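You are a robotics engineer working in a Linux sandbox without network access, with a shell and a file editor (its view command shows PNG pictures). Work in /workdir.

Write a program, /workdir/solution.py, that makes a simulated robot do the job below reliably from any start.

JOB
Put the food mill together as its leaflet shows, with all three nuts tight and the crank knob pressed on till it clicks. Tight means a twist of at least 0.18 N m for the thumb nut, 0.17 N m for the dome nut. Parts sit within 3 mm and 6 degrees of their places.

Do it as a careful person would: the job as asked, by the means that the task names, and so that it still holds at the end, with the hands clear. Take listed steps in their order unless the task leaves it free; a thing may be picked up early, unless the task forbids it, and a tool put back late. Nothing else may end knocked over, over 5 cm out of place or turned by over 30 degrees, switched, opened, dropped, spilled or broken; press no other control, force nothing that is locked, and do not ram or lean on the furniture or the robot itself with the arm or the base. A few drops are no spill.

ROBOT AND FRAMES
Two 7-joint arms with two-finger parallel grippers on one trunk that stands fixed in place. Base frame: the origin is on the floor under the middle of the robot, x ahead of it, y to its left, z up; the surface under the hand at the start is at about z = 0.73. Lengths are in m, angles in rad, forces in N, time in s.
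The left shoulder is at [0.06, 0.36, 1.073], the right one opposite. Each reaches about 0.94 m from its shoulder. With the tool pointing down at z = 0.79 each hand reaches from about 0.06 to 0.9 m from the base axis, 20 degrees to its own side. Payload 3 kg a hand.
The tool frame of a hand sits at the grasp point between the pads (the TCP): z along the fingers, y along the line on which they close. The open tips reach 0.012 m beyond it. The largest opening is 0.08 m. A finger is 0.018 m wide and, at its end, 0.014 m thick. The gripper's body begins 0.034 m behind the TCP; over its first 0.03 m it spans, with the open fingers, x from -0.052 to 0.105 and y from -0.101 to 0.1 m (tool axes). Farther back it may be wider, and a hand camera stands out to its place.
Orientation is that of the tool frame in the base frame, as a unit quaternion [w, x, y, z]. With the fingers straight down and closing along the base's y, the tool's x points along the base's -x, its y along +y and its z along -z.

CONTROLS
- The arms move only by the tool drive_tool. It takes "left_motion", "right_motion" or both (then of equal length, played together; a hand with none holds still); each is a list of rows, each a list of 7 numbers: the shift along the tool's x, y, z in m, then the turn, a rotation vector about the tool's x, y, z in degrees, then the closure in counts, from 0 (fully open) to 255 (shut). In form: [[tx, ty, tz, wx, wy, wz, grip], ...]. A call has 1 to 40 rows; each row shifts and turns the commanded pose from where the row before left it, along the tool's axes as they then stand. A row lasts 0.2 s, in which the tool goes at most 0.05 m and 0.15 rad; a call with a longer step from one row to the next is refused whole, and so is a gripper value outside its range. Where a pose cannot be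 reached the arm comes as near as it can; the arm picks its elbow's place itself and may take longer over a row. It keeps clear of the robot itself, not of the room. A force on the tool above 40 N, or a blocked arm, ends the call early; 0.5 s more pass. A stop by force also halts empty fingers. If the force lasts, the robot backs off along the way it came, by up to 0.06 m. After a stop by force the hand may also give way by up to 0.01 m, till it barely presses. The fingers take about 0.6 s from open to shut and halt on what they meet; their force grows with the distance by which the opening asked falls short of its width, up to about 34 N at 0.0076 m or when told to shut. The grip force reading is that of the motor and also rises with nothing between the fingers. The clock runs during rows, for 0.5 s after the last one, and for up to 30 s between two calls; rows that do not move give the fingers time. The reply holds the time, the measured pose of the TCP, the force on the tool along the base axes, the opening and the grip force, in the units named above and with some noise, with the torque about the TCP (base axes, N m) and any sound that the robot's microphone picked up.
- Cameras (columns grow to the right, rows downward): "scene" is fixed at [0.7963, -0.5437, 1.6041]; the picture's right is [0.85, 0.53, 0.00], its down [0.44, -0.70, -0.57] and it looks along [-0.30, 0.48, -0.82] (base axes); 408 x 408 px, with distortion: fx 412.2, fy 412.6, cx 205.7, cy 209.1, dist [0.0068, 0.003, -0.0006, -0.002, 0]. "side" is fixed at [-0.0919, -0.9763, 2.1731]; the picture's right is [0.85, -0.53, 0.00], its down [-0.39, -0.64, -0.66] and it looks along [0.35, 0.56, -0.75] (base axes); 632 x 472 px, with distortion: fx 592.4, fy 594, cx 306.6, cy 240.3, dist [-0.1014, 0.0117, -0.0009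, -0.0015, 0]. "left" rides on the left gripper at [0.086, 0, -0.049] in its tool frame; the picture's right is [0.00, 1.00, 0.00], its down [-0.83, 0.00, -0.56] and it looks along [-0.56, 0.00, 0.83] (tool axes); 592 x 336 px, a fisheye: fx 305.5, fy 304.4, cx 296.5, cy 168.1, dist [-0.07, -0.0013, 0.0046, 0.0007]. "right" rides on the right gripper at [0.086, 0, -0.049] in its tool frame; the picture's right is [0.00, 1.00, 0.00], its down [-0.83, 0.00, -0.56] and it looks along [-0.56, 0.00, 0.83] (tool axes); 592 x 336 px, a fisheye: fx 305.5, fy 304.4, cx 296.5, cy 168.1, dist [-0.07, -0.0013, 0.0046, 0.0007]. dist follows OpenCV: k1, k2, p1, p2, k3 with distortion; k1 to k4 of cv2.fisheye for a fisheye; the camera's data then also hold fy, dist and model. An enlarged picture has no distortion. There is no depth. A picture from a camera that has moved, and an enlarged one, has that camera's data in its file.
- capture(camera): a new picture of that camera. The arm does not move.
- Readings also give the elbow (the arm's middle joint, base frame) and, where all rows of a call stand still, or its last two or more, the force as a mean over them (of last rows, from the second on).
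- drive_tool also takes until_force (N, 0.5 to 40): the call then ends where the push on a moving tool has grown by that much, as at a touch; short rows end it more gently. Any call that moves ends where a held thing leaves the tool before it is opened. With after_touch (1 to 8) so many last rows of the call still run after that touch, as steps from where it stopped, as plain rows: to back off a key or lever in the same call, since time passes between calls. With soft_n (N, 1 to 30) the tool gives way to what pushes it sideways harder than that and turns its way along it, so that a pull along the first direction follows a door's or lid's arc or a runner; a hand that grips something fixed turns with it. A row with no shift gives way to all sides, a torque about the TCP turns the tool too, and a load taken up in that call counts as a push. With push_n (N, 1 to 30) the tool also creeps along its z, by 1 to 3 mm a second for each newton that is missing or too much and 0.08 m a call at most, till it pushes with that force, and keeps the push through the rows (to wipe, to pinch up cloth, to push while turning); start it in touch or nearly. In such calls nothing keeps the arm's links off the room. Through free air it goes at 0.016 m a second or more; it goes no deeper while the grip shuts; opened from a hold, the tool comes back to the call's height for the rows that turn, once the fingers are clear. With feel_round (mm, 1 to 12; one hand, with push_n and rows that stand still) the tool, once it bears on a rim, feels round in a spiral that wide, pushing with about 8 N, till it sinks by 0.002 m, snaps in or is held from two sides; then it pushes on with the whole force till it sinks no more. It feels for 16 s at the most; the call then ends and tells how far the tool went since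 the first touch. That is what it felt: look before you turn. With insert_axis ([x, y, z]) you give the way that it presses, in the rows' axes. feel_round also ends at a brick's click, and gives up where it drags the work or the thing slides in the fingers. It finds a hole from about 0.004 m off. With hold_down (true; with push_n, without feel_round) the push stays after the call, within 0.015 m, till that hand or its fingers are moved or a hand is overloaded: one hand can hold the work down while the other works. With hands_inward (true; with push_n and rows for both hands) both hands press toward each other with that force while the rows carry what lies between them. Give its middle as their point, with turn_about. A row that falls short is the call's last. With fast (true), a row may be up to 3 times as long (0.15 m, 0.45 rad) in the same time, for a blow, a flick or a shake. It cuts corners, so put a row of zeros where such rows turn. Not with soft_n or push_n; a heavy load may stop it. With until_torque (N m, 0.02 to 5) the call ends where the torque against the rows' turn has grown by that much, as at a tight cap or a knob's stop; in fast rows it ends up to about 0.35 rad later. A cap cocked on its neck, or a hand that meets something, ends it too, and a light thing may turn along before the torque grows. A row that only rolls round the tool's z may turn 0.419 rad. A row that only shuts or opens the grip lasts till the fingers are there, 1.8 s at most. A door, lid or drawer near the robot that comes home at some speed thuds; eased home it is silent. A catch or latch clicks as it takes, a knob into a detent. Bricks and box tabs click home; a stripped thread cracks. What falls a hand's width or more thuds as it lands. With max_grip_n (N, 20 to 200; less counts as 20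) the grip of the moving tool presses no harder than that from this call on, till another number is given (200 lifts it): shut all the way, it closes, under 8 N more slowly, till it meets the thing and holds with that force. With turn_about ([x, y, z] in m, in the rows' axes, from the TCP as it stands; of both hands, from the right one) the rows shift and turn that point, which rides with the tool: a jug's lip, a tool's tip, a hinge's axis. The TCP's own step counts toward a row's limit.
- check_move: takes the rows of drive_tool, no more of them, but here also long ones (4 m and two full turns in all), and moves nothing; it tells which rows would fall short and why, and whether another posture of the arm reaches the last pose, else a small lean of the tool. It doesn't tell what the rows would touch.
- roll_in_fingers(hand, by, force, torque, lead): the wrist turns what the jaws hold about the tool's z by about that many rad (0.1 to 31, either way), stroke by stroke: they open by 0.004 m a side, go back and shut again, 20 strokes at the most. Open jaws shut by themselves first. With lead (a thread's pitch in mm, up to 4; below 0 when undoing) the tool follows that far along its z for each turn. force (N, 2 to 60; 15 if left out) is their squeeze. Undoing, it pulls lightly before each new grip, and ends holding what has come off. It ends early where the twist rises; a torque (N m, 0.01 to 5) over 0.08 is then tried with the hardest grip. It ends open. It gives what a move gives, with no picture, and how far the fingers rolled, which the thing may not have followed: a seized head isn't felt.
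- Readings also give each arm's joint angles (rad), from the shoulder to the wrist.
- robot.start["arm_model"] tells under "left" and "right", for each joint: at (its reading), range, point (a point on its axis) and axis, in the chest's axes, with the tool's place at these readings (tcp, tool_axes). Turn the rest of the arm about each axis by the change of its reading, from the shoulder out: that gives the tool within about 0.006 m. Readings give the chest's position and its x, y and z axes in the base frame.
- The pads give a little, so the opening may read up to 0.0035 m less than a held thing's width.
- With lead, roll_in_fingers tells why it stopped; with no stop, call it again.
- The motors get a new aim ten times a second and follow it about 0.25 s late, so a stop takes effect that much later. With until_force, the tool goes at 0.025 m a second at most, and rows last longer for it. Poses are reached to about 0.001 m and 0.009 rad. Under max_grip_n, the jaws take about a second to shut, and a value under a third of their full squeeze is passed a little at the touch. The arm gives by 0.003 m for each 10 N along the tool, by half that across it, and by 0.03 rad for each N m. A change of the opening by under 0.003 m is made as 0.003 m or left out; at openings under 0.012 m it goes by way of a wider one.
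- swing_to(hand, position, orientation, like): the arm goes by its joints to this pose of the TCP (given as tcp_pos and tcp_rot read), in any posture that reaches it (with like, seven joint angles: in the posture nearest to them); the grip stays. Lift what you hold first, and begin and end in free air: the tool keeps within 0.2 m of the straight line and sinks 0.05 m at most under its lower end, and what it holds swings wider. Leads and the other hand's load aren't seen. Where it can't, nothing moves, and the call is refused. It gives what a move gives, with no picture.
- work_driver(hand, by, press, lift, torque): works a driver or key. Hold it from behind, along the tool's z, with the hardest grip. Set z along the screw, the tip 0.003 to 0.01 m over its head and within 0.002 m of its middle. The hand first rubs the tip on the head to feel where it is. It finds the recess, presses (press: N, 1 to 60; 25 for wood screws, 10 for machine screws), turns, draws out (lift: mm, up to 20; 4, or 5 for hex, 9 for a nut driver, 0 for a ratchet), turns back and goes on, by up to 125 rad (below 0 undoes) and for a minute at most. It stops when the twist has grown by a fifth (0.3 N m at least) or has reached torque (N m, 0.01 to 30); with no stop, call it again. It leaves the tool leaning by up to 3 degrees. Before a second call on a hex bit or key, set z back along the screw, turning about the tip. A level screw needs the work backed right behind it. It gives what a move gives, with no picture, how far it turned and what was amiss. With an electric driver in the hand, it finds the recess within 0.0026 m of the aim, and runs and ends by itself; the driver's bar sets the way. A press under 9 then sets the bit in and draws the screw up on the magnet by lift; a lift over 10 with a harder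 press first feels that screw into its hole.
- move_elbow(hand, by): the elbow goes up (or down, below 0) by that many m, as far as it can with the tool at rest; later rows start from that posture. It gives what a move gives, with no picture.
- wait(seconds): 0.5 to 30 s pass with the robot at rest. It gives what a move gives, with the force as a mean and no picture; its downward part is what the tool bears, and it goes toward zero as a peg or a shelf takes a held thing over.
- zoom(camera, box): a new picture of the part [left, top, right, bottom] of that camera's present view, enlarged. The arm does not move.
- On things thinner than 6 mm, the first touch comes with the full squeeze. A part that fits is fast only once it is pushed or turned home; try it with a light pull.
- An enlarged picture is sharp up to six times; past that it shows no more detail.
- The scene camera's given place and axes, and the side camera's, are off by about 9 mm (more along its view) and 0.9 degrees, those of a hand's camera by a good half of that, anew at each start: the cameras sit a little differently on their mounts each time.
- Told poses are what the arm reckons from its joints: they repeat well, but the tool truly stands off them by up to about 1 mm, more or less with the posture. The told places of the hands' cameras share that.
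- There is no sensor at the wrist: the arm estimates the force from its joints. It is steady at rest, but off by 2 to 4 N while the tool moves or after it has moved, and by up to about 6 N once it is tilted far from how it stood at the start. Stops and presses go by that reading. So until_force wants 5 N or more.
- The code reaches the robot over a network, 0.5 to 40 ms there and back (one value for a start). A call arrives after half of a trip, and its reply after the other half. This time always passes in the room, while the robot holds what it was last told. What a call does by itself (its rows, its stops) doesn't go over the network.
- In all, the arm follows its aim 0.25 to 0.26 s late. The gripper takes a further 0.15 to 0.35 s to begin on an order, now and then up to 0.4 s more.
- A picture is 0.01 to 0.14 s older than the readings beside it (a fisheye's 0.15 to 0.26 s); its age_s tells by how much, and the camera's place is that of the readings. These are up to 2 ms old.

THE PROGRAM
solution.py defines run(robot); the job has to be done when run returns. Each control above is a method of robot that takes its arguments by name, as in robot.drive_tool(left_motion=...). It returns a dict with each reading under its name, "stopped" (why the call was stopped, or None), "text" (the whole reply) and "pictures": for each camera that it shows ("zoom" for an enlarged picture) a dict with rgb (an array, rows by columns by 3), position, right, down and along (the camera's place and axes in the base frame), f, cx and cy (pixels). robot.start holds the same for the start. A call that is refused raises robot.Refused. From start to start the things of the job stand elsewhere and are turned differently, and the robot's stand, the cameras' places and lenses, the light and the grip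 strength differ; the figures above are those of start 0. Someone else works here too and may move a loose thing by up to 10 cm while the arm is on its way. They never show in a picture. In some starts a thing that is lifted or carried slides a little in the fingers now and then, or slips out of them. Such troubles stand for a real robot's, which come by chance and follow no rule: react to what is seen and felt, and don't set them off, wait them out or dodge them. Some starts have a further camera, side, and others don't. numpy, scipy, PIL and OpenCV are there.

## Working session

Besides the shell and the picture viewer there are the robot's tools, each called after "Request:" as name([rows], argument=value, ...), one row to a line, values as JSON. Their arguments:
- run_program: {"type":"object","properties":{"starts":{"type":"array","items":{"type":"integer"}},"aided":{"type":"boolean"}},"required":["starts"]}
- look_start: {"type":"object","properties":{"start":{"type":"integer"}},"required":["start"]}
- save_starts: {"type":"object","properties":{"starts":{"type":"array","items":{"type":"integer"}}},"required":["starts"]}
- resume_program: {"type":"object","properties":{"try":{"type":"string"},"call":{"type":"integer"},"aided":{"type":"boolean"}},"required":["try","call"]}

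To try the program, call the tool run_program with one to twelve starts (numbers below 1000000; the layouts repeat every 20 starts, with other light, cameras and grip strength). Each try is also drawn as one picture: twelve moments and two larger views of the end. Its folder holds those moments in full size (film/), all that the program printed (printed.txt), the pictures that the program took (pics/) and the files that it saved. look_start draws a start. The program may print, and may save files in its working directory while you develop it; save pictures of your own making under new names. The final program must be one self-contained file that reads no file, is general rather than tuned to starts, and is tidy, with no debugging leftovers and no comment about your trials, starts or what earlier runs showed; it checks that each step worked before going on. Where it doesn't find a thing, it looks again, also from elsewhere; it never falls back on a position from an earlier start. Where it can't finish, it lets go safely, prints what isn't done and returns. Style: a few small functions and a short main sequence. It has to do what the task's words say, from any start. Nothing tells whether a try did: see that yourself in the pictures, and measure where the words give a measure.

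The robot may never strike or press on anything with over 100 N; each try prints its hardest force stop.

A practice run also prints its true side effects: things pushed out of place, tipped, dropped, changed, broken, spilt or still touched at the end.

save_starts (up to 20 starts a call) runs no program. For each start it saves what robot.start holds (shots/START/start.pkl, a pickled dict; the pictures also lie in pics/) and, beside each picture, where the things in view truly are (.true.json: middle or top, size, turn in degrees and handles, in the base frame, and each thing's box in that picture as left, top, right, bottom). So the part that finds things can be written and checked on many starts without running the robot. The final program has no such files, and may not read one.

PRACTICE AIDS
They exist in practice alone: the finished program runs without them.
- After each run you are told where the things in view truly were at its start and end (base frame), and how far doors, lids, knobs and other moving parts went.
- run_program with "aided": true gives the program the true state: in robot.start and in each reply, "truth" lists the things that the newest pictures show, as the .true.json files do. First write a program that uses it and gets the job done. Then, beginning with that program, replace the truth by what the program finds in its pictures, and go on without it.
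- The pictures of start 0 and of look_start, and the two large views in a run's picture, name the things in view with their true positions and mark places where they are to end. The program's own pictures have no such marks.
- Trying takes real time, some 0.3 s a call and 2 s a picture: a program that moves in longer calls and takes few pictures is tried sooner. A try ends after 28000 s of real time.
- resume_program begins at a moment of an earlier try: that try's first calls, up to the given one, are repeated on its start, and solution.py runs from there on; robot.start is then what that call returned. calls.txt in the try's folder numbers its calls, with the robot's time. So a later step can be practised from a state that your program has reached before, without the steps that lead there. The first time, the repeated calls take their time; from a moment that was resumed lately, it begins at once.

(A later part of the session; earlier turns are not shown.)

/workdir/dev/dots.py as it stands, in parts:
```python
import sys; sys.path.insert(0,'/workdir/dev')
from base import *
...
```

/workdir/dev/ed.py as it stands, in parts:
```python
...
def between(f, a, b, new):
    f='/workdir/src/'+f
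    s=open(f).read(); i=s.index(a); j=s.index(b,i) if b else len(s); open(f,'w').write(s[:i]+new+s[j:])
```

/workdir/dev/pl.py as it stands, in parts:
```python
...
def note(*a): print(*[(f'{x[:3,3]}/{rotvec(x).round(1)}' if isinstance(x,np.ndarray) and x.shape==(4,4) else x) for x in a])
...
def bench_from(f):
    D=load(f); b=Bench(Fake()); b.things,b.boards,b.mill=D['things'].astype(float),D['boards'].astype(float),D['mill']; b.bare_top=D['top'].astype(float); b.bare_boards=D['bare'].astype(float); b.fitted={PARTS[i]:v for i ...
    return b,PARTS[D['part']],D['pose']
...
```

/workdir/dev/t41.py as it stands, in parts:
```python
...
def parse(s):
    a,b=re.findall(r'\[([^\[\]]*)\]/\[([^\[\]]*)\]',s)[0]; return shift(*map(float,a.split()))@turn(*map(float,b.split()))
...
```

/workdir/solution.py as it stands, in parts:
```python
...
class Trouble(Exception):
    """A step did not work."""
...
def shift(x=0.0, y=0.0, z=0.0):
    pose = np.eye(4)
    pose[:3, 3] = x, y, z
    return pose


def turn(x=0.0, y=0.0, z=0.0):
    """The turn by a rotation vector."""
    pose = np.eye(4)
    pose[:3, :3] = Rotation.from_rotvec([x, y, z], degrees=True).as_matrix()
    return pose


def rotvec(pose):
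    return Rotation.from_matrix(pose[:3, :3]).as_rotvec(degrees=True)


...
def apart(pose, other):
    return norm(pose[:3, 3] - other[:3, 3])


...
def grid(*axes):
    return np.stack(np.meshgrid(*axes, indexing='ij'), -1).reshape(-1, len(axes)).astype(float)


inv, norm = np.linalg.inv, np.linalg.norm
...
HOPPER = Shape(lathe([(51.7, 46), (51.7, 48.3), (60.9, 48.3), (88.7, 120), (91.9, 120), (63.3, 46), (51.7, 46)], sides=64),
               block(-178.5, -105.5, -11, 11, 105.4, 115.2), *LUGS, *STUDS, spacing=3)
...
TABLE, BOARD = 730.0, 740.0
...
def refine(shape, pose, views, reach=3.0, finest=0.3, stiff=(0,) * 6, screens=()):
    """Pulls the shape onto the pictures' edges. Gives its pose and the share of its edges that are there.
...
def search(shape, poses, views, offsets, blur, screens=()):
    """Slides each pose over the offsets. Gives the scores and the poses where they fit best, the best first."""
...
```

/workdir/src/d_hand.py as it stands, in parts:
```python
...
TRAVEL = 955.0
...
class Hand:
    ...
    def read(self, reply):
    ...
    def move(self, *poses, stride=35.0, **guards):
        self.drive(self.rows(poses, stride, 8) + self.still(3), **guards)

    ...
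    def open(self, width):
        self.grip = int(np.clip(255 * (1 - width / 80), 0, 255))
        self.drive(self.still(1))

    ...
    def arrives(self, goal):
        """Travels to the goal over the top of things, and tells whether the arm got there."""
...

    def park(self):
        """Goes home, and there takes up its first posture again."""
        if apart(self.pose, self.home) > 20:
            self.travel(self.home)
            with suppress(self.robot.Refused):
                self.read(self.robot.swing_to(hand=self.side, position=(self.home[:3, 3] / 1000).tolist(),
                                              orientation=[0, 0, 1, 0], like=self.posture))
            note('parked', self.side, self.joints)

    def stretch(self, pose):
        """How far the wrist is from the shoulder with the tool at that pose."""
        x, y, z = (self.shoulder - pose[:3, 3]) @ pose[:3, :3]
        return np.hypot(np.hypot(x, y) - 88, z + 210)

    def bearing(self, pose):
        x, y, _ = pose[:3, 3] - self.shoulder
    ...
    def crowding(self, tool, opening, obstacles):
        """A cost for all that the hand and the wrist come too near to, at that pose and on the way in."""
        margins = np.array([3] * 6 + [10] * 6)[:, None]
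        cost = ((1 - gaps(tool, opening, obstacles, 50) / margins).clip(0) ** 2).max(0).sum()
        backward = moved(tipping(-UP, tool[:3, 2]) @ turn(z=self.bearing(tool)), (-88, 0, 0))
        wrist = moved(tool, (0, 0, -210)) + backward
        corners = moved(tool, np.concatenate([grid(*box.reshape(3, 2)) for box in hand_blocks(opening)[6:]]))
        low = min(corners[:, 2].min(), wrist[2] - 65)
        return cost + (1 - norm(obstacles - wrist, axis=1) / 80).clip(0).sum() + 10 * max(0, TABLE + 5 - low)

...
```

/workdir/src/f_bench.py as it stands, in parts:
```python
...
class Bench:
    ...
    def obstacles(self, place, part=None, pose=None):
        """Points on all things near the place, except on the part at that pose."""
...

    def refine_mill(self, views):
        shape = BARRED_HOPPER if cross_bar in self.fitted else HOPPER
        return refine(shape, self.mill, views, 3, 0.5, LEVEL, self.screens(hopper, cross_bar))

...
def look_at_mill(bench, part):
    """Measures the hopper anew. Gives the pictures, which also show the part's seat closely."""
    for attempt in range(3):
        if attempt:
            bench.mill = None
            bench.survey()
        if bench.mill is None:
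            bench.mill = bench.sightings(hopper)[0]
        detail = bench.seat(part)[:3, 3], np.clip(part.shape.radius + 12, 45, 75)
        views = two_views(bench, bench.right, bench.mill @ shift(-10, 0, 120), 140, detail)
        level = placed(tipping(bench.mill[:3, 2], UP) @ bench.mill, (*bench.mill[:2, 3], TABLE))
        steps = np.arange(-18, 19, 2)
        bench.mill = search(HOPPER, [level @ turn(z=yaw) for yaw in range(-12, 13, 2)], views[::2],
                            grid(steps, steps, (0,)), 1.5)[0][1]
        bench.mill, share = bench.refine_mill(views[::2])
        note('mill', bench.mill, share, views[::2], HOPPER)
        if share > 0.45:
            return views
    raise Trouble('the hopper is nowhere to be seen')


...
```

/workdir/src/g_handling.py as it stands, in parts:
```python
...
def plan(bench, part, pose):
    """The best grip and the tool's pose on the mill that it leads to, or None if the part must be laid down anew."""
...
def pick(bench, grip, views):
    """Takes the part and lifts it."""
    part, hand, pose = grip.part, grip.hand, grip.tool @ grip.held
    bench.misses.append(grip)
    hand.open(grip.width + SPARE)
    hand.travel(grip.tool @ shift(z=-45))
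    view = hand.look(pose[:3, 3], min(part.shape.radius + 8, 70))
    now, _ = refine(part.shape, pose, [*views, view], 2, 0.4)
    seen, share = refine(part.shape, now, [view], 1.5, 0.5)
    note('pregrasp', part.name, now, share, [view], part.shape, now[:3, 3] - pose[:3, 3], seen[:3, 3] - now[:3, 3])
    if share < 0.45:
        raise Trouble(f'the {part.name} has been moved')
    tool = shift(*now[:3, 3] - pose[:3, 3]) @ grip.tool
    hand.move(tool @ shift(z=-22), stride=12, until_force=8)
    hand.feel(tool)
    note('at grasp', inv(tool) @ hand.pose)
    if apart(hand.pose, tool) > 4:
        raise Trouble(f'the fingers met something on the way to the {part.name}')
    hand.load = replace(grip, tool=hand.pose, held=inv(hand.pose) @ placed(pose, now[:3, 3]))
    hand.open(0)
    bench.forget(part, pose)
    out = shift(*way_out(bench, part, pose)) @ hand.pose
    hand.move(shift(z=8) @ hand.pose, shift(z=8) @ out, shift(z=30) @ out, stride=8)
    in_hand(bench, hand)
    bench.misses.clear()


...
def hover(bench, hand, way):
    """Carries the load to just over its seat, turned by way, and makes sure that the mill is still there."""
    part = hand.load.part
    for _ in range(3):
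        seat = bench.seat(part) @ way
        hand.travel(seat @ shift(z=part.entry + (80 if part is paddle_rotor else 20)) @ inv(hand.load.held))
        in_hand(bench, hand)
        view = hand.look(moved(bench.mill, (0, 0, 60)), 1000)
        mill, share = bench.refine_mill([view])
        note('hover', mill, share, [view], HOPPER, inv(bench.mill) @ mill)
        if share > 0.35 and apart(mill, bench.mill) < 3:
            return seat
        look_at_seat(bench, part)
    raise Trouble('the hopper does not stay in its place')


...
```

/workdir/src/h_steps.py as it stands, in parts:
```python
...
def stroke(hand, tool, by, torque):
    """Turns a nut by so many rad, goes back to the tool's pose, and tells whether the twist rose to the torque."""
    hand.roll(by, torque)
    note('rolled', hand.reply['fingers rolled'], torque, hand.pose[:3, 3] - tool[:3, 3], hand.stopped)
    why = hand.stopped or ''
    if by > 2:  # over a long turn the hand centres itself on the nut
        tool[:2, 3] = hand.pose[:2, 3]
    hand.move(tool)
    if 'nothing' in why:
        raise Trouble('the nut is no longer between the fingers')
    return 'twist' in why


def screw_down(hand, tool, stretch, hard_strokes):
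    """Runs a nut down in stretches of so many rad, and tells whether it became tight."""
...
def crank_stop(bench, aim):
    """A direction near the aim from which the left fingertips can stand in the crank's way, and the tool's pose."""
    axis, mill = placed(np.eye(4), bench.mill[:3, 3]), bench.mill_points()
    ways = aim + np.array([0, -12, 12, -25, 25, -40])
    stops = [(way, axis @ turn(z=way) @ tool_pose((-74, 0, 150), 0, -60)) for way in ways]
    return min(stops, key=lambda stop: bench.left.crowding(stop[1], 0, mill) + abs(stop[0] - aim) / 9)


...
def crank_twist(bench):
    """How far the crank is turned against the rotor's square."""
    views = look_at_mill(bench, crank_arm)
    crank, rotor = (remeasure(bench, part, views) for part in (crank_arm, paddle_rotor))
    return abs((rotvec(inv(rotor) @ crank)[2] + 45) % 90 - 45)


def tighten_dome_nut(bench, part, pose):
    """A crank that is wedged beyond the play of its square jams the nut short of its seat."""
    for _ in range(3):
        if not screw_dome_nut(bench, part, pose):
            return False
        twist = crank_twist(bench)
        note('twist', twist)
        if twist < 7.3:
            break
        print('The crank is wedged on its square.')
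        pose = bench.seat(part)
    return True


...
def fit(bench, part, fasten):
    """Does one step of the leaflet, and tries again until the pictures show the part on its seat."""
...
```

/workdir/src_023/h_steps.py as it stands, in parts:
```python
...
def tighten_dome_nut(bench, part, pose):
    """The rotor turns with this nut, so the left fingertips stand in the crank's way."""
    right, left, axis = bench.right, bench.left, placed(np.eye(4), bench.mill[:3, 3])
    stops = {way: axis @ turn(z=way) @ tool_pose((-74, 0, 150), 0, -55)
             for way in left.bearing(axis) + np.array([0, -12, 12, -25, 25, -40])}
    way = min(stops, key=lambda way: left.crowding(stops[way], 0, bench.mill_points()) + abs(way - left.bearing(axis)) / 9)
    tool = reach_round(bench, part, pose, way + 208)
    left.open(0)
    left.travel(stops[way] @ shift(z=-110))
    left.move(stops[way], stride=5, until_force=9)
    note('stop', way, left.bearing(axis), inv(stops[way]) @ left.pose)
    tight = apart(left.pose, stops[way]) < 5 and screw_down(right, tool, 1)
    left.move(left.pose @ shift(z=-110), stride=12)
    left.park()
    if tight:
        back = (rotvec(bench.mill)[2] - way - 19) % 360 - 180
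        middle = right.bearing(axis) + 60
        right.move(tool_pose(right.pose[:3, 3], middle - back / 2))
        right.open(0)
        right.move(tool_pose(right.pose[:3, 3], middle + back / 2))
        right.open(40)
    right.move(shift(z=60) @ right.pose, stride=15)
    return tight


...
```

View /workdir/runs/053_start117/film.png

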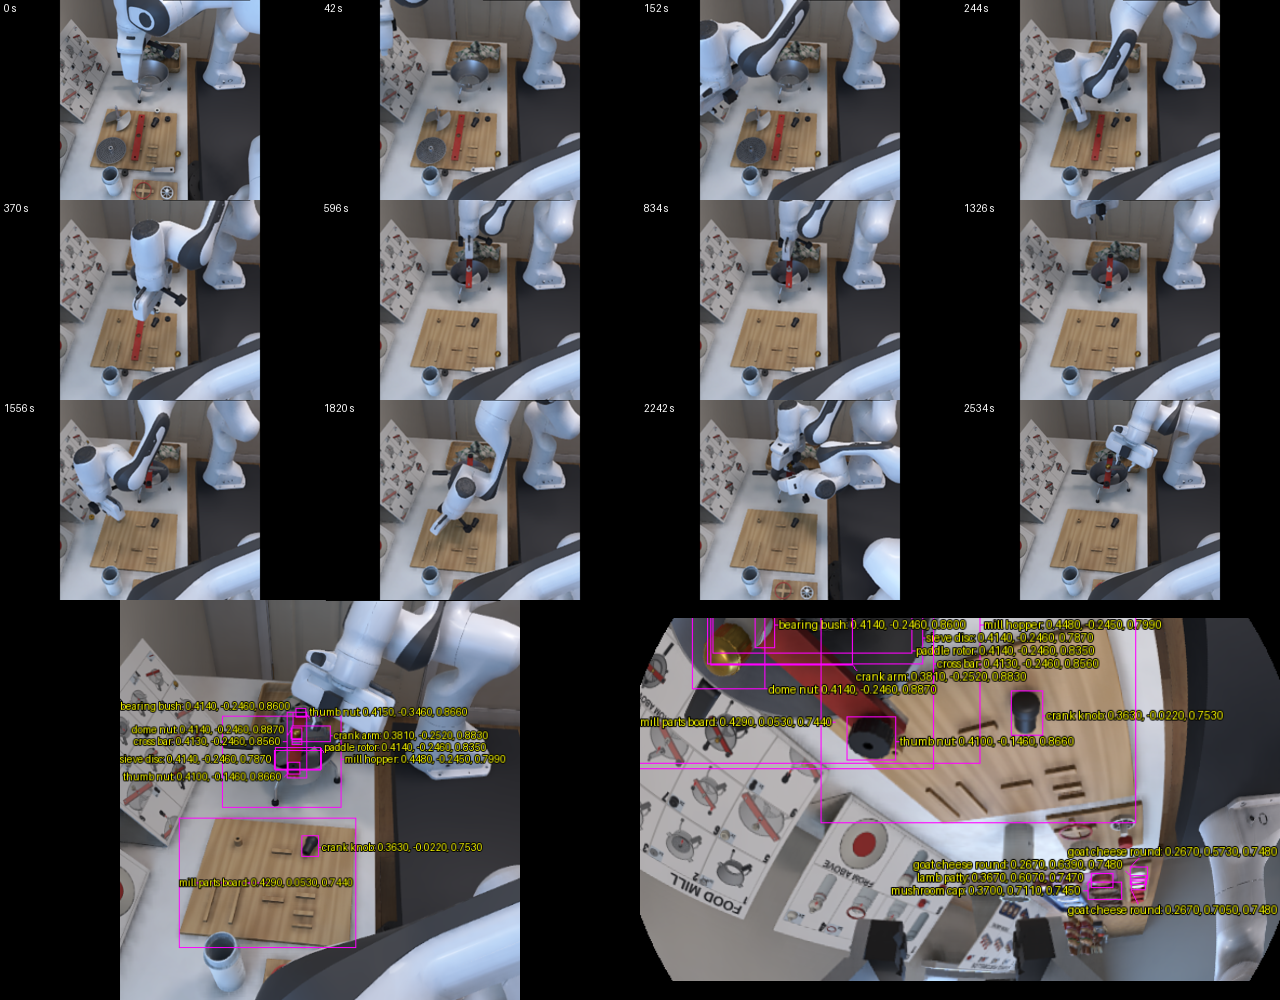

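```bash
cd /workdir; python - <<'E'
import sys; sys.path.insert(0,'/workdir/dev'); from ed import *
between('d_hand.py','    def park(','    def stretch','''    def park(self):
        """Goes home, and there takes up its first posture again. A cramped arm swings there by its joints."""
        if apart(self.pose, self.home) < 20:
            return
        if not self.arrives(self.home):
            self.move(shift(z=80) @ self.pose)
        if self.pose[2, 3] > TRAVEL:
            with suppress(self.robot.Refused):
                self.read(self.robot.swing_to(hand=self.side, position=(self.home[:3, 3] / 1000).tolist(),
                                              orientation=[0, 0, 1, 0], like=self.posture))
        note('parked', self.side, self.joints)
        if apart(self.pose, self.home) > 20:
            raise Trouble(f'the {self.side} hand did not get home')

''')
sub('d_hand.py','''        return cost + (1 - norm(obstacles - wrist, axis=1) / 80).clip(0).sum() + 10 * max(0, TABLE + 5 - low)''',
'''        by_forearm = obstacles[norm((obstacles - wrist)[:, :2], axis=1) < 165, 2].max(initial=0)
        cost += (1 - norm(obstacles - wrist, axis=1) / 80).clip(0).sum() + 0.8 * max(0, by_forearm + 60 - wrist[2])
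        return cost + 10 * max(0, TABLE + 5 - low)''')
sub('d_hand.py','all that the hand and the wrist come','all that the hand and the forearm come')
sub('h_steps.py','(-74, 0, 150), 0, -60)','(-74, 0, 150), 0, -55)')
sub('h_steps.py','''    if by > 2:  # over a long turn the hand centres itself on the nut
        tool[:2, 3] = hand.pose[:2, 3]
    hand.move(tool)
    if 'nothing' in why:
        raise Trouble('the nut is no longer between the fingers')
''','''    if 'nothing' in why:
        raise Trouble('the nut is no longer between the fingers')
    if by > 2:  # over a long turn the hand centres itself on the nut
        tool[:2, 3] = hand.pose[:2, 3]
    hand.move(tool)
''')
sub('h_steps.py','''        twist = crank_twist(bench)
        note('twist', twist)
        if twist < 7.3:
''','''        if crank_twist(bench) < 7.3:
''')
sub('h_steps.py','''    return abs((rotvec(inv(rotor) @ crank)[2] + 45) % 90 - 45)''','''    note('twist', (rotvec(inv(rotor) @ crank)[2] + 45) % 90 - 45)
    return abs((rotvec(inv(rotor) @ crank)[2] + 45) % 90 - 45)''')
sub('g_handling.py','''    seen, share = refine(''','''    _, share = refine(''')
sub('g_handling.py',''', seen[:3, 3] - now[:3, 3])''',''')''')
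sub('f_bench.py','''    def refine_mill(self, views):''','''    def refine_mill(self, guess, views):''')
sub('f_bench.py','''refine(shape, self.mill, views, 3''','''refine(shape, guess, views, 3''')
sub('g_handling.py','''bench.refine_mill([view])''','''bench.refine_mill(bench.mill, [view])''')
sub('f_bench.py','''        bench.mill = search(HOPPER, [level @ turn(z=yaw) for yaw in range(-12, 13, 2)], views[::2],
                            grid(steps, steps, (0,)), 1.5)[0][1]
        bench.mill, share = bench.refine_mill(views[::2])
''','''        _, rough = search(HOPPER, [level @ turn(z=yaw) for yaw in range(-12, 13, 2)], views[::2],
                          grid(steps, steps, (0,)), 1.5)[0]
        bench.mill, share = max((bench.refine_mill(guess, views[::2]) for guess in (rough, level)),
                                key=lambda fit: fit[1])
''')
E
cat > final.sh <<'E'
#!/bin/bash
cd /workdir && cat src/*.py | grep -vE "^\s*(if .*: )?(note|dump)\(" > solution.py
python - <<'P'
s=open('/workdir/solution.py').read().rstrip()+'\n'; open('/workdir/solution.py','w').write(s)
import ast; ast.parse(s)
for i,l in enumerate(s.split('\n'),1):
    if len(l)>120: print(i,len(l),l.strip()[:70])
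P
python -m pyflakes solution.py 2>&1 | head; grep -nE "note\(|dump\(|\.reply" solution.py; wc -l solution.py
E
chmod +x final.sh; ./final.sh; cd dev; OMP_NUM_THREADS=1 python - <<'E'
from pl import *
for f in ('053_start117/plan117','048_start97/plan090'):
    b,part,pose=bench_from(f'/workdir/runs/{f}.pkl'); plan(b,part,pose)
E
```

```text
187 123 HOPPER = Shape(lathe([(51.7, 46), (51.7, 48.3), (60.9, 48.3), (88.7, 1
199 122 DOME_NUT = Shape(lathe([(3.3, 2), (3.3, -8.5), (12.1, -8.5), (12.1, 2.
262 121 dome_nut = Part('dome nut', DOME_NUT, 'gold', ROUGH, TUMBLED, shift(z=
636 122 guesses = [search(fingers, [np.eye(4)], views, grid(steps, steps, step
704 123 poses = [shift(*plan[round(row), round(column)] + BOARD * UP) @ turn(z
707 121 ribs = np.concatenate([np.zeros((0, 3)), *[moved(pose, PARTS_BOARD.poi
742 123 return sorted(views, key=lambda view: norm(view.eye - place) / 100 - s
772 122 fits = [refine(part.shape, pose, facing(views, pose[:3, 3]), step, 0.8
793 124 points = np.concatenate([points[points[:, 2] - drop > BOARD * (drop > 
887 127 options.append((hand.awkward(tool) + hand.crowding(shift(z=-20) @ tool
900 122 """The best pose of the part near the guess, in any way that it may li
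905 127 fits = [best_fit(part.shape, [placed(pose, start[:3, 3]) for pose in p
1045 129 ledges = bench.boards[(norm(bench.boards - pose[:3, 3], axis=1) < part
1089 123 costs += [3 * bench.right.awkward(placed(DOWN, spot)) for spot in some
1102 127 tool = shift(*spot[:3, 3] - (*points[:, :2].mean(0), min(points[:, 2].
1112 123 return grip.hand is other.hand and apart(grip.tool, other.tool) < 12 a
1145 128 return next(step for step in np.outer(np.arange(0, 400, 5), unit(away)
1454 122 print(f'Giving up: {trouble}. Not fitted:', ', '.join(part.name for pa
python3.13: No module named pyflakes
1455 solution.py
plan lay left 90.72712758829283 37.3937942549595 54 28 (np.float64(74.83291220742092), array([ 24.22, -22.74,   0.  ])) 0
plan lay left 90.85419216094274 37.520858827609416 54 28 (np.float64(74.50880238439532), array([ 23.08, -22.51,   0.  ])) 0
```

```bash
cd /workdir && ./final.sh && wc solution.py && python3 -c "import ast;ast.parse(open('solution.py').read());print('ok')" && grep -n "note(\|dump(" solution.py | head
```

```text
187 123 HOPPER = Shape(lathe([(51.7, 46), (51.7, 48.3), (60.9, 48.3), (88.7, 1
199 122 DOME_NUT = Shape(lathe([(3.3, 2), (3.3, -8.5), (12.1, -8.5), (12.1, 2.
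262 121 dome_nut = Part('dome nut', DOME_NUT, 'gold', ROUGH, TUMBLED, shift(z=
636 122 guesses = [search(fingers, [np.eye(4)], views, grid(steps, steps, step
704 123 poses = [shift(*plan[round(row), round(column)] + BOARD * UP) @ turn(z
707 121 ribs = np.concatenate([np.zeros((0, 3)), *[moved(pose, PARTS_BOARD.poi
742 123 return sorted(views, key=lambda view: norm(view.eye - place) / 100 - s
772 122 fits = [refine(part.shape, pose, facing(views, pose[:3, 3]), step, 0.8
793 124 points = np.concatenate([points[points[:, 2] - drop > BOARD * (drop > 
887 127 options.append((hand.awkward(tool) + hand.crowding(shift(z=-20) @ tool
900 122 """The best pose of the part near the guess, in any way that it may li
905 127 fits = [best_fit(part.shape, [placed(pose, start[:3, 3]) for pose in p
1045 129 ledges = bench.boards[(norm(bench.boards - pose[:3, 3], axis=1) < part
1089 123 costs += [3 * bench.right.awkward(placed(DOWN, spot)) for spot in some
1102 127 tool = shift(*spot[:3, 3] - (*points[:, :2].mean(0), min(points[:, 2].
1112 123 return grip.hand is other.hand and apart(grip.tool, other.tool) < 12 a
1145 128 return next(step for step in np.outer(np.arange(0, 400, 5), unit(away)
1454 122 print(f'Giving up: {trouble}. Not fitted:', ', '.join(part.name for pa
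python3.13: No module named pyflakes
1455 solution.py
 1455  9022 70982 solution.py
ok
```

```bash
cd /workdir && cat final.sh && cat dev/ed.py && sed -n 1,420p solution.py
```

```text
#!/bin/bash
cd /workdir && cat src/*.py | grep -vE "^\s*(if .*: )?(note|dump)\(" > solution.py
python - <<'P'
s=open('/workdir/solution.py').read().rstrip()+'\n'; open('/workdir/solution.py','w').write(s)
import ast; ast.parse(s)
for i,l in enumerate(s.split('\n'),1):
    if len(l)>120: print(i,len(l),l.strip()[:70])
P
python -m pyflakes solution.py 2>&1 | head; grep -nE "note\(|dump\(|\.reply" solution.py; wc -l solution.py
def sub(f, a, b, n=1):
    f='/workdir/src/'+f if not f.startswith('/') else f
    s=open(f).read(); assert s.count(a)>=1, (f,a); s=s.replace(a,b) if n==0 else s.replace(a,b,n); open(f,'w').write(s)
def between(f, a, b, new):
    f='/workdir/src/'+f
    s=open(f).read(); i=s.index(a); j=s.index(b,i) if b else len(s); open(f,'w').write(s[:i]+new+s[j:])
"""Assembles the food mill in the order of its leaflet.

Every part is found by fitting the edges of its model to pictures of the hand cameras.
Lengths are in mm, angles in degrees, and poses are 4 x 4 matrices in the base frame.
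"""
import itertools
from contextlib import suppress
from dataclasses import dataclass, replace
from functools import reduce

import cv2
import numpy as np
from scipy import ndimage
from scipy.spatial import cKDTree
from scipy.spatial.transform import Rotation


class Trouble(Exception):
    """A step did not work."""


# ---------------------------------------------------------------- poses

def shift(x=0.0, y=0.0, z=0.0):
    pose = np.eye(4)
    pose[:3, 3] = x, y, z
    return pose


def turn(x=0.0, y=0.0, z=0.0):
    """The turn by a rotation vector."""
    pose = np.eye(4)
    pose[:3, :3] = Rotation.from_rotvec([x, y, z], degrees=True).as_matrix()
    return pose


def rotvec(pose):
    return Rotation.from_matrix(pose[:3, :3]).as_rotvec(degrees=True)


def placed(pose, place):
    """The same orientation at another place."""
    pose = pose.copy()
    pose[:3, 3] = place
    return pose


def moved(pose, points):
    return np.asarray(points) @ pose[:3, :3].T + pose[:3, 3]


def apart(pose, other):
    return norm(pose[:3, 3] - other[:3, 3])


def unit(vectors):
    return vectors / (np.linalg.norm(vectors, axis=-1, keepdims=True) + 1e-12)


def angle(a, b):
    return np.degrees(np.arccos(np.clip(np.dot(a, b), -1, 1)))


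def tipping(a, b):
    """The least turn from one direction to another."""
    return turn(*unit(np.cross(a, b)) * angle(a, b))


def grid(*axes):
    return np.stack(np.meshgrid(*axes, indexing='ij'), -1).reshape(-1, len(axes)).astype(float)


inv, norm = np.linalg.inv, np.linalg.norm
UP = np.array([0.0, 0.0, 1.0])
DOWN = turn(y=180)


# ---------------------------------------------------------------- models

def sheet(net):
    """The triangles of a net of points."""
    a, b, c, d = net[:-1, :-1], net[1:, :-1], net[1:, 1:], net[:-1, 1:]
    faces = np.concatenate([np.stack(corners, 2).reshape(-1, 3, 3) for corners in ((a, b, c), (a, c, d))])
    return faces[norm(np.cross(faces[:, 1] - faces[:, 0], faces[:, 2] - faces[:, 0]), axis=1) > 1e-6]


def loft(outline, profile, x=0.0, y=0.0):
    """A closed outline, scaled and raised by each (scale, height) of the profile."""
    ring = np.array([*outline, outline[0]], float)
    return sheet(np.array([np.c_[ring * scale + (x, y), np.full(len(ring), z)] for scale, z in profile]))


def lathe(profile, x=0.0, y=0.0, sides=32):
    around = (np.arange(sides) + 0.5) * 2 * np.pi / sides
    return loft(np.c_[np.cos(around), np.sin(around)] * (1 + 3.3 / sides ** 2), profile, x, y)


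def prism(outline, low, high, x=0.0, y=0.0):
    return loft(outline, [(0, low), (1, low), (1, high), (0, high)], x, y)


def block(x0, x1, y0, y1, z0, z1):
    corners = np.array([(-1, -1), (1, -1), (1, 1), (-1, 1)]) * ((x1 - x0) / 2, (y1 - y0) / 2)
    return prism(corners, z0, z1, (x0 + x1) / 2, (y0 + y1) / 2)


class Shape:
    """A model: its triangles, and points along every edge that can show in a picture."""

    def __init__(self, *solids, wires=(), spacing=2.0):
        self.faces = np.concatenate([np.zeros((0, 3, 3)), *solids])
        edges = {(tuple(a), tuple(b)): [] for a, b in wires}
        for face in self.faces.round(5).tolist():
            for a, b, c in (face, face[1:] + face[:1], face[2:] + face[:2]):
                edges.setdefault(tuple(sorted((tuple(a), tuple(b)))), []).append(c)
        rows = []
        for (a, b), tips in edges.items():
            a, b = np.array(a), np.array(b)
            along, length = unit(b - a), norm(b - a)
            wings = np.array((tips * 2)[:2] if tips else [a, a]) - a
            wings = unit(wings - np.outer(wings @ along, along))
            bend = 180 - angle(*wings)
            count = max(1, round(length / spacing)) * (bend > 1)
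            rows += [(a + (b - a) * (i + 0.5) / count, along, wings, bend > 38, length / count) for i in range(count)]
        self.points, self.tangents, self.wings, self.sharp, self.lengths = map(np.array, zip(*rows))
        self.radius = norm(self.points, axis=1).max()

    def edges(self, pose, eye, screens=()):
        """The creases and outlines that the eye sees: points, directions and lengths."""
        local = moved(inv(pose), eye)
        sides = np.einsum('ij,ikj->ik', np.cross(self.tangents, self.points - local), self.wings)
        shown = np.flatnonzero(self.sharp | (sides[:, 0] * sides[:, 1] > 0))
        points = moved(pose, self.points[shown])
        seen = ~hidden(points, eye, np.concatenate([moved(pose, self.faces), *screens]))
        return points[seen], self.tangents[shown[seen]] @ pose[:3, :3].T, self.lengths[shown[seen]]


def lowest(shape, pose):
    return moved(pose, shape.points)[:, 2].min()


def hidden(points, eye, faces):
    """Which points lie behind one of the triangles."""
    faces = faces - eye
    planes = np.cross(faces, np.roll(faces, -1, axis=1))
    volume = np.einsum('ij,ij->i', planes[:, 0], faces[:, 2])
    usable = np.abs(volume) > 1e-3
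    a, b, c = (planes[usable] / volume[usable, None, None]).transpose(1, 0, 2)
    rays = points - eye
    rays -= 0.4 * unit(rays)
    u, v, w = rays @ a.T, rays @ b.T, rays @ c.T
    return ((u >= 0) & (v >= 0) & (w >= 0) & (u + v + w > 1)).any(axis=1)


# ---------------------------------------------------------------- the parts of the mill

def pin(radius, low, high, x=0.0, y=0.0):
    return lathe([(radius, low), (radius, high - 1.1), (radius - 1, high), (0, high)], x, y, 16)


def blade(start):
    return sheet(np.array([[moved(turn(z=start + 130.5 * part), point)
                            for point in ((12, 0, -31), (55.9, 0, 29.5 * part - 47.2))]
                           for part in np.linspace(0, 1, 25)]))


def crank_outline():
    corners = [(38.8, 2.6), (-38.5, 5.3), (-38.5, -5.3), (38.8, -2.6)]
    return [moved(shift(*corner) @ turn(z=90 * k + step), (5.6, 0, 0))[:2]
            for k, corner in enumerate(corners) for step in np.linspace(0, 90, 5)]


def leaning(*tilts, step=20):
    """Orientations of a round part with its axis at those tilts."""
    return [turn(z=way) @ turn(y=tilt) for tilt in tilts
            for way in np.linspace(0, 360, max(1, round(360 / step * np.sin(np.radians(tilt)))), endpoint=False)]


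def spun(step, span=360, tilts=((0, 0),)):
    """Orientations of a part that is not round, tilted by each roll and pitch."""
    return [turn(z=yaw) @ turn(y=pitch) @ turn(x=roll) for roll, pitch in tilts for yaw in np.arange(0, span, step)]


SQUARE = [(1, 1), (-1, 1), (-1, -1), (1, -1)]
LUGS = [block(-13.3, 13.3, side * 100.6 - 11.9, side * 100.6 + 11.9, 120, 123) for side in (-1, 1)]
STUDS = [pin(2.95, 123, 139, y=side * 100) for side in (-1, 1)]
HOPPER = Shape(lathe([(51.7, 46), (51.7, 48.3), (60.9, 48.3), (88.7, 120), (91.9, 120), (63.3, 46), (51.7, 46)], sides=64),
               block(-178.5, -105.5, -11, 11, 105.4, 115.2), *LUGS, *STUDS, spacing=3)
HUB = Shape(lathe([(8.8, 0), (8.8, 15.9), (4.8, 15.9), (3.5, 14.7), (3.5, 2)]))
DISC = Shape(lathe([(0, -2.5), (59.9, -2.5), (59.9, 0), (0, 0)], sides=64), HUB.faces)
ROTOR = Shape(blade(0.5), blade(180.5), block(-3.9, 3.9, -3.9, 3.9, 36, 45.9), pin(2.95, 45.9, 55),
              lathe([(0, -50), (3.2, -50), (3.2, -35), (12.3, -35), (12.3, -26.3), (6, -26.3), (6, 36), (0, 36)]))
BAR = Shape(block(-112.7, 112.7, -13.7, 13.7, -5.9, 0),
            *[lathe([(radius, -5.9), (radius, 0)], x) for radius, x in ((3.8, -100), (9.45, 0), (3.8, 100))], spacing=3)
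BARRED_HOPPER = Shape(HOPPER.faces, moved(shift(z=129) @ turn(z=90), BAR.faces), spacing=3)
BUSH = Shape(lathe([(6.4, 7.5), (12.45, 7.5), (12.45, -1), (9, -1), (9, -6.5), (8, -7.5), (6.4, -7.5), (6.4, 7.5)]))
THUMB_NUT = Shape(lathe([(3.3, 7.5), (12.7, 7.5), (12.7, -3.4), (7, -3.4), (7, -7.4), (3.3, -7.4), (3.3, 7.5)]))
CRANK = Shape(prism(crank_outline(), -9.9, 0), loft(SQUARE, [(4.27, -9.9), (4.27, 0)], -33), pin(4, 0, 20, 34.8))
DOME_NUT = Shape(lathe([(3.3, 2), (3.3, -8.5), (12.1, -8.5), (12.1, 2.2), (11.2, 2.3), (9.4, 5.6), (5.6, 7.6), (0, 8.4)]))
KNOB = Shape(lathe([(0, -1), (4.25, -1), (4.25, -21), (10.9, -21), (10.9, -0.5), (13.9, 7.2), (13.8, 16),
                    (12.6, 18.5), (9.4, 20.6), (0, 20.6)]))
RIBS = [(120, 75, 4, 45), (70, 75, 4, 45), (-5, 60, 20, 5), (-5, -60, 20, 5), (-70, 110, 20, 3), (-70, 85, 20, 4),
        (-70, 45, 20, 5)]
PARTS_BOARD = Shape(block(-165, 165, -145, 145, -10, 0), lathe([(9, 0), (9, 18), (3.6, 18)], 95, -75, 16),
                    *[block(x - dx, x + dx, y - dy, y + dy, 0, 8) for x, y, dx, dy in RIBS], spacing=3)
TABLE, BOARD = 730.0, 740.0


@dataclass(eq=False)
class Part:
    """A part and how it is handled."""
    name: str
    shape: Shape
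    tint: str
    sketches: list  # the orientations in which it is first looked for
    rests: list  # the orientations that it may lie in
    seat: np.ndarray  # its pose in the hopper's frame
    host: 'Part' = None  # the part that it sits on
    holds: list = ()  # where the pads may take it to fit it, and how wide it is there
    entry: float = 0  # how far over its seat it first meets the mill
    proud: float = 1.5  # how far over its seat it may stop when it is set on
    spare_holds: list = ()  # where else they may take it to lay it down anew
    fold: int = 12  # in how many ways it fits its seat
    skew: int = 0  # how far the hand may lean against it while fitting it
    topples: int = 40  # the tilt beyond which it does not fall back on its foot
    floors: tuple = (TABLE, BOARD + 8)  # the range of heights that its lowest edge may have

    @property
    def round(self):
        return self.fold > 2

    @property
    def small(self):
        return self.shape.radius < 30


def holds(width, x, z, step=15):
    return [(shift(x, 0, z) @ turn(z=way), width) for way in range(0, 360, step)]


def side_holds(width, x, z):
    return [(shift(x, 0, z) @ turn(x=side) @ hold, width) for side in (-90, 90) for hold, _ in holds(width, 0, 4, 180)]


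ROUGH, TUMBLED = leaning(0, 50, 90, 180, step=60), leaning(*range(0, 181, 18))
hopper = Part('hopper', HOPPER, 'grey', spun(360), spun(4), np.eye(4), fold=1, floors=(TABLE + 46,))
sieve_disc = Part('sieve disc', DISC, 'grey', leaning(0, 15, step=30), leaning(0, 8, 16, 24, step=12), shift(z=51),
                  hopper, holds(18, 0, 14), 78, skew=20)
paddle_rotor = Part('paddle rotor', ROTOR, 'grey', spun(20, 180) + spun(20, 360, [(0, 118)]),
                    spun(8, 180, grid((0, -20, 20), (0, -15, 15))) + spun(8, 360, grid((0, -10, 10), (108, 120))),
                    shift(z=102) @ turn(z=90), sieve_disc, holds(12, 0, 22), 15, fold=2, skew=20, topples=55)
cross_bar = Part('cross bar', BAR, 'red', spun(4, 180), spun(3, 180, grid((0,), (0, -5, 5))), shift(z=129) @ turn(z=90),
                 hopper, holds(28, -30, -0.8, 180) + holds(28, 30, -0.8, 180), 34, fold=2, skew=10)
bearing_bush = Part('bearing bush', BUSH, 'white', ROUGH, TUMBLED, shift(z=130), hopper, holds(25, 0, 4.6), 34)
thumb_nuts = [Part('thumb nut', THUMB_NUT, 'black', ROUGH, TUMBLED, shift(0, y, 136.5), hopper, holds(25.5, 0, 1.5),
                   10, 6.4) for y in (100, -100)]
crank_arm = Part('crank arm', CRANK, 'grey', spun(10, 360) + spun(10, 180, [(90, 0)]),
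                 spun(8, 360, [*grid((0, -20, 20, -90, 90), (0, -14, 14)), (0, -28), (0, 28)]),
                 shift(33, 0, 148), paddle_rotor, holds(21, -27, -3.5, 180), 19, fold=1,
                 spare_holds=[*holds(19, -5, -3.5, 180), *holds(18, 15, -3.5, 180), *holds(8, 34.8, 11, 30),
                              *side_holds(10, -15, -5), *side_holds(10, 10, -5)])
dome_nut = Part('dome nut', DOME_NUT, 'gold', ROUGH, TUMBLED, shift(z=156.5), paddle_rotor, holds(24.5, 0, -2.3), 9, 6.6)
crank_knob = Part('crank knob', KNOB, 'black', ROUGH, leaning(0, 65, 84, 105, 180, step=15), shift(67.8, 0, 169),
                  crank_arm, holds(28, 0, 11.5), 20, 3, topples=22)


# ---------------------------------------------------------------- pictures

def sample(image, pixels):
    """The image's values at an array of (column, row) pairs; zero outside."""
    flat = pixels.reshape(-1, 2).astype(np.float32)
    padded = np.resize(flat, (len(flat) // 512 + 1, 512, 2))
    values = cv2.remap(image, padded, None, cv2.INTER_LINEAR)
    return values.reshape(-1, *image.shape[2:])[:len(flat)].reshape(pixels.shape[:-1] + image.shape[2:])


def edge_field(rgb):
    """For each pixel the edge through it: its doubled angle, with a length from 0 to 1."""
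    image = cv2.GaussianBlur(np.sqrt(rgb.astype(np.float32) + 10), (0, 0), 1.0)
    gx, gy = (cv2.Sobel(image, -1, dx, 1 - dx, scale=1 / 8) for dx in (1, 0))
    strength = np.sqrt((gx ** 2 + gy ** 2).sum(2)) + 1e-6
    floor = 0.06 + 2 * np.percentile(strength, 30)
    field = np.dstack([(gx ** 2 - gy ** 2).sum(2), (2 * gx * gy).sum(2)])
    return field / (strength * np.hypot(strength, floor + cv2.GaussianBlur(strength, (0, 0), 2.5)))[..., None]


def tint_masks(rgb):
    """Where the picture has each colour, with the bench top taken as white."""
    balanced = cv2.GaussianBlur(rgb.astype(np.float32), (0, 0), 1) / np.percentile(rgb, 88, axis=(0, 1)) + 0.02
    r, g, b = balanced.transpose(2, 0, 1)
    grey, red, yellow = b > 0.78 * r, g < 0.68 * r, b < 0.63 * g
    return {'grey': grey, 'white': grey & (g > 0.5), 'black': grey & (g < 0.5), 'red': red & ~yellow,
            'gold': yellow & ~red, 'wood': ~(grey | red | yellow)}


class View:
    """An enlarged picture, the pose of its camera, and what hides things in it."""

    def __init__(self, picture, camera, screens=()):
        self.rgb, self.camera, self.eye, self.screens = picture['rgb'], camera, camera[:3, 3], list(screens)
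        self.focal, self.middle = picture['f'], np.array([picture['cx'], picture['cy']])
        self.fields, self.tints, self.clear = {0: edge_field(self.rgb)}, tint_masks(self.rgb), self.beside(screens)

    def tint(self, name):
        return self.tints[name].astype(np.float32)

    def pixels(self, points):
        local = (points - self.eye) @ self.camera[:3, :3]
        return local[..., :2] / np.maximum(local[..., 2:], 1) * self.focal + self.middle

    def scale(self, point):
        """Pixels for each mm at that point."""
        return self.focal / max(30, (point - self.eye) @ self.camera[:3, 2])

    def beside(self, solids):
        """The pixels that the solids leave clear."""
        mask = np.pad(np.ones(np.subtract(self.rgb.shape[:2], 2), np.float32), 1)
        faces = np.concatenate([np.zeros((0, 3, 3)), *solids])
        for face in self.pixels(faces[((faces - self.eye) @ self.camera[:3, 2] > 5).all(1)]):
            cv2.fillConvexPoly(mask, face.astype(np.int32), 0)
        return cv2.erode(mask, np.ones((9, 9)))

    def blank_out(self, solids):
        """Takes known things out of the picture."""
        self.clear *= self.beside(solids)
        self.fields = {0: self.fields[0] * self.clear[..., None]}

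    def field(self, blur):
        """The edge field, widened to about so many pixels."""
        level = max(0, round(2 * np.log2(blur / 1.3)))
        if level not in self.fields:
            width = 2 ** (level / 2)
            wide = cv2.GaussianBlur(self.fields[0], (0, 0), 1.3 * np.sqrt(width ** 2 - 1)) * width
            self.fields[level] = wide / (1 + (wide ** 2).sum(2, keepdims=True) ** 2) ** 0.25
        return self.fields[level]

    def edges(self, shape, pose, screens=()):
        """The shape's edge points in the picture: places, normals in space, doubled angles, weights."""
        points, tangents, lengths = shape.edges(pose, self.eye, [*self.screens, *screens])
        pixels = self.pixels(points)
        inside = ((pixels > 4) & (pixels < np.array(self.rgb.shape[1::-1]) - 5)).all(1)
        across = np.cross(tangents, unit(points - self.eye))
        x, y = unit((across @ self.camera[:3, :3])[:, :2]).T
        found = points, unit(across), np.c_[x * x - y * y, 2 * x * y], lengths * norm(across, axis=1)
        return [values[inside] for values in found]


# ---------------------------------------------------------------- fitting

LEVEL = (0, 0, 0.02, 9, 9, 0)


def nearest_edges(view, points, normals, angles, reach):
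    """How far each point is from a picture edge that runs its way, and how clear that edge is."""
    scale = view.scale(points.mean(0))
    reach = max(reach, 2.5 / scale)
    steps = np.linspace(-reach, reach, 21)
    pixels = view.pixels(points[:, None] + normals[:, None] * steps[:, None])
    profile = np.einsum('ijk,ik->ij', sample(view.field(reach * scale / 6), pixels), angles)
    before, here, after = profile[:, :-2], profile[:, 1:-1], profile[:, 2:]
    peaks = ((here > before) & (here >= after)) * here.clip(0) * np.exp(-(steps[1:-1] / reach) ** 2)
    best = np.arange(len(points)), peaks.argmax(1)
    bias = (before - after)[best] / np.minimum(2 * (before - 2 * here + after)[best], -1e-9)
    offsets = steps[1 + best[1]] + bias.clip(-0.5, 0.5) * reach / 10
    return offsets / reach, reach, (peaks[best] > 0) * ((here[best] - 0.1) / 0.4).clip(0, 1)


def refine(shape, pose, views, reach=3.0, finest=0.3, stiff=(0,) * 6, screens=()):
    """Pulls the shape onto the pictures' edges. Gives its pose and the share of its edges that are there.

    The share is low, too, if just those edges are missing that fix the shape along one of its axes.
    stiff holds the shifts along and the turns about the shape's own axes to their first values.
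    Each picture may slip sideways a little, as the pose of its camera is not exact.
    """
    slack = [(50 / norm(view.eye - pose[:3, 3])) ** 2 if len(views) > 1 else 1e3 for view in views]
    springs = np.diag([*stiff, *np.repeat(slack, 3)])
    strayed = np.zeros(len(springs))
    for reach in [*np.geomspace(reach, finest, 7), finest, finest]:
        rows, matched, total = [], np.zeros(3), np.full(3, 1e-9)
        for view, slip, own in zip(views, strayed[6:].reshape(-1, 3), np.eye(len(views))):
            points, normals, angles, weights = view.edges(shape, shift(*slip) @ pose, screens)
            if len(points):
                offsets, span, clear = nearest_edges(view, points, normals, angles, reach)
                local, arms = normals @ pose[:3, :3], moved(inv(pose), points - slip) / shape.radius
                rows.append(np.c_[local, np.cross(arms, local), np.kron(own, normals),
                                  offsets * span, np.full(len(points), span), clear * weights])
                matched += (clear * (abs(offsets) < 0.6) * weights) @ local ** 2
                total += weights @ local ** 2
        if not matched.any():
            return pose, 0.0
        rows, step = np.concatenate(rows), 0 * strayed
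        slopes, (gaps, spans, trust) = rows[:, :-3], rows[:, -3:].T
        for _ in range(4):
            weights = trust / total.sum() / (1 + (3 * (gaps - slopes @ step) / spans) ** 2) * spans.min() / spans
            step = np.linalg.solve(slopes.T * weights @ slopes + springs + 1e-5 * np.eye(len(step)),
                                   slopes.T * weights @ gaps - springs @ strayed)
        strayed += step
        pose = pose @ shift(*step[:3]) @ turn(*np.degrees(step[3:6] / shape.radius))
    return pose, min(matched.sum() / total.sum(), *matched / total + 0.25)


def search(shape, poses, views, offsets, blur, screens=()):
    """Slides each pose over the offsets. Gives the scores and the poses where they fit best, the best first."""
    found = []
    for pose in poses:
        scores, total = np.zeros(len(offsets)), 1e-9
        for view in views:
            points, _, angles, weights = view.edges(shape, pose, screens)
            some = slice(None, None, len(points) // 80 + 1)
            field = view.field(blur * view.scale(pose[:3, 3]))
            values = sample(field, view.pixels(points[some] + offsets[:, None]))
            scores += values.reshape(len(offsets), -1) @ (angles * weights[:, None])[some].ravel()
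            total += weights[some].sum()
        found.append((scores.max() / total, shift(*offsets[scores.argmax()]) @ pose))
    return sorted(found, key=lambda pair: -pair[0])


def cube(half, step):
    steps = np.arange(-half, half + 0.01, step)
    return grid(steps, steps, steps)
```

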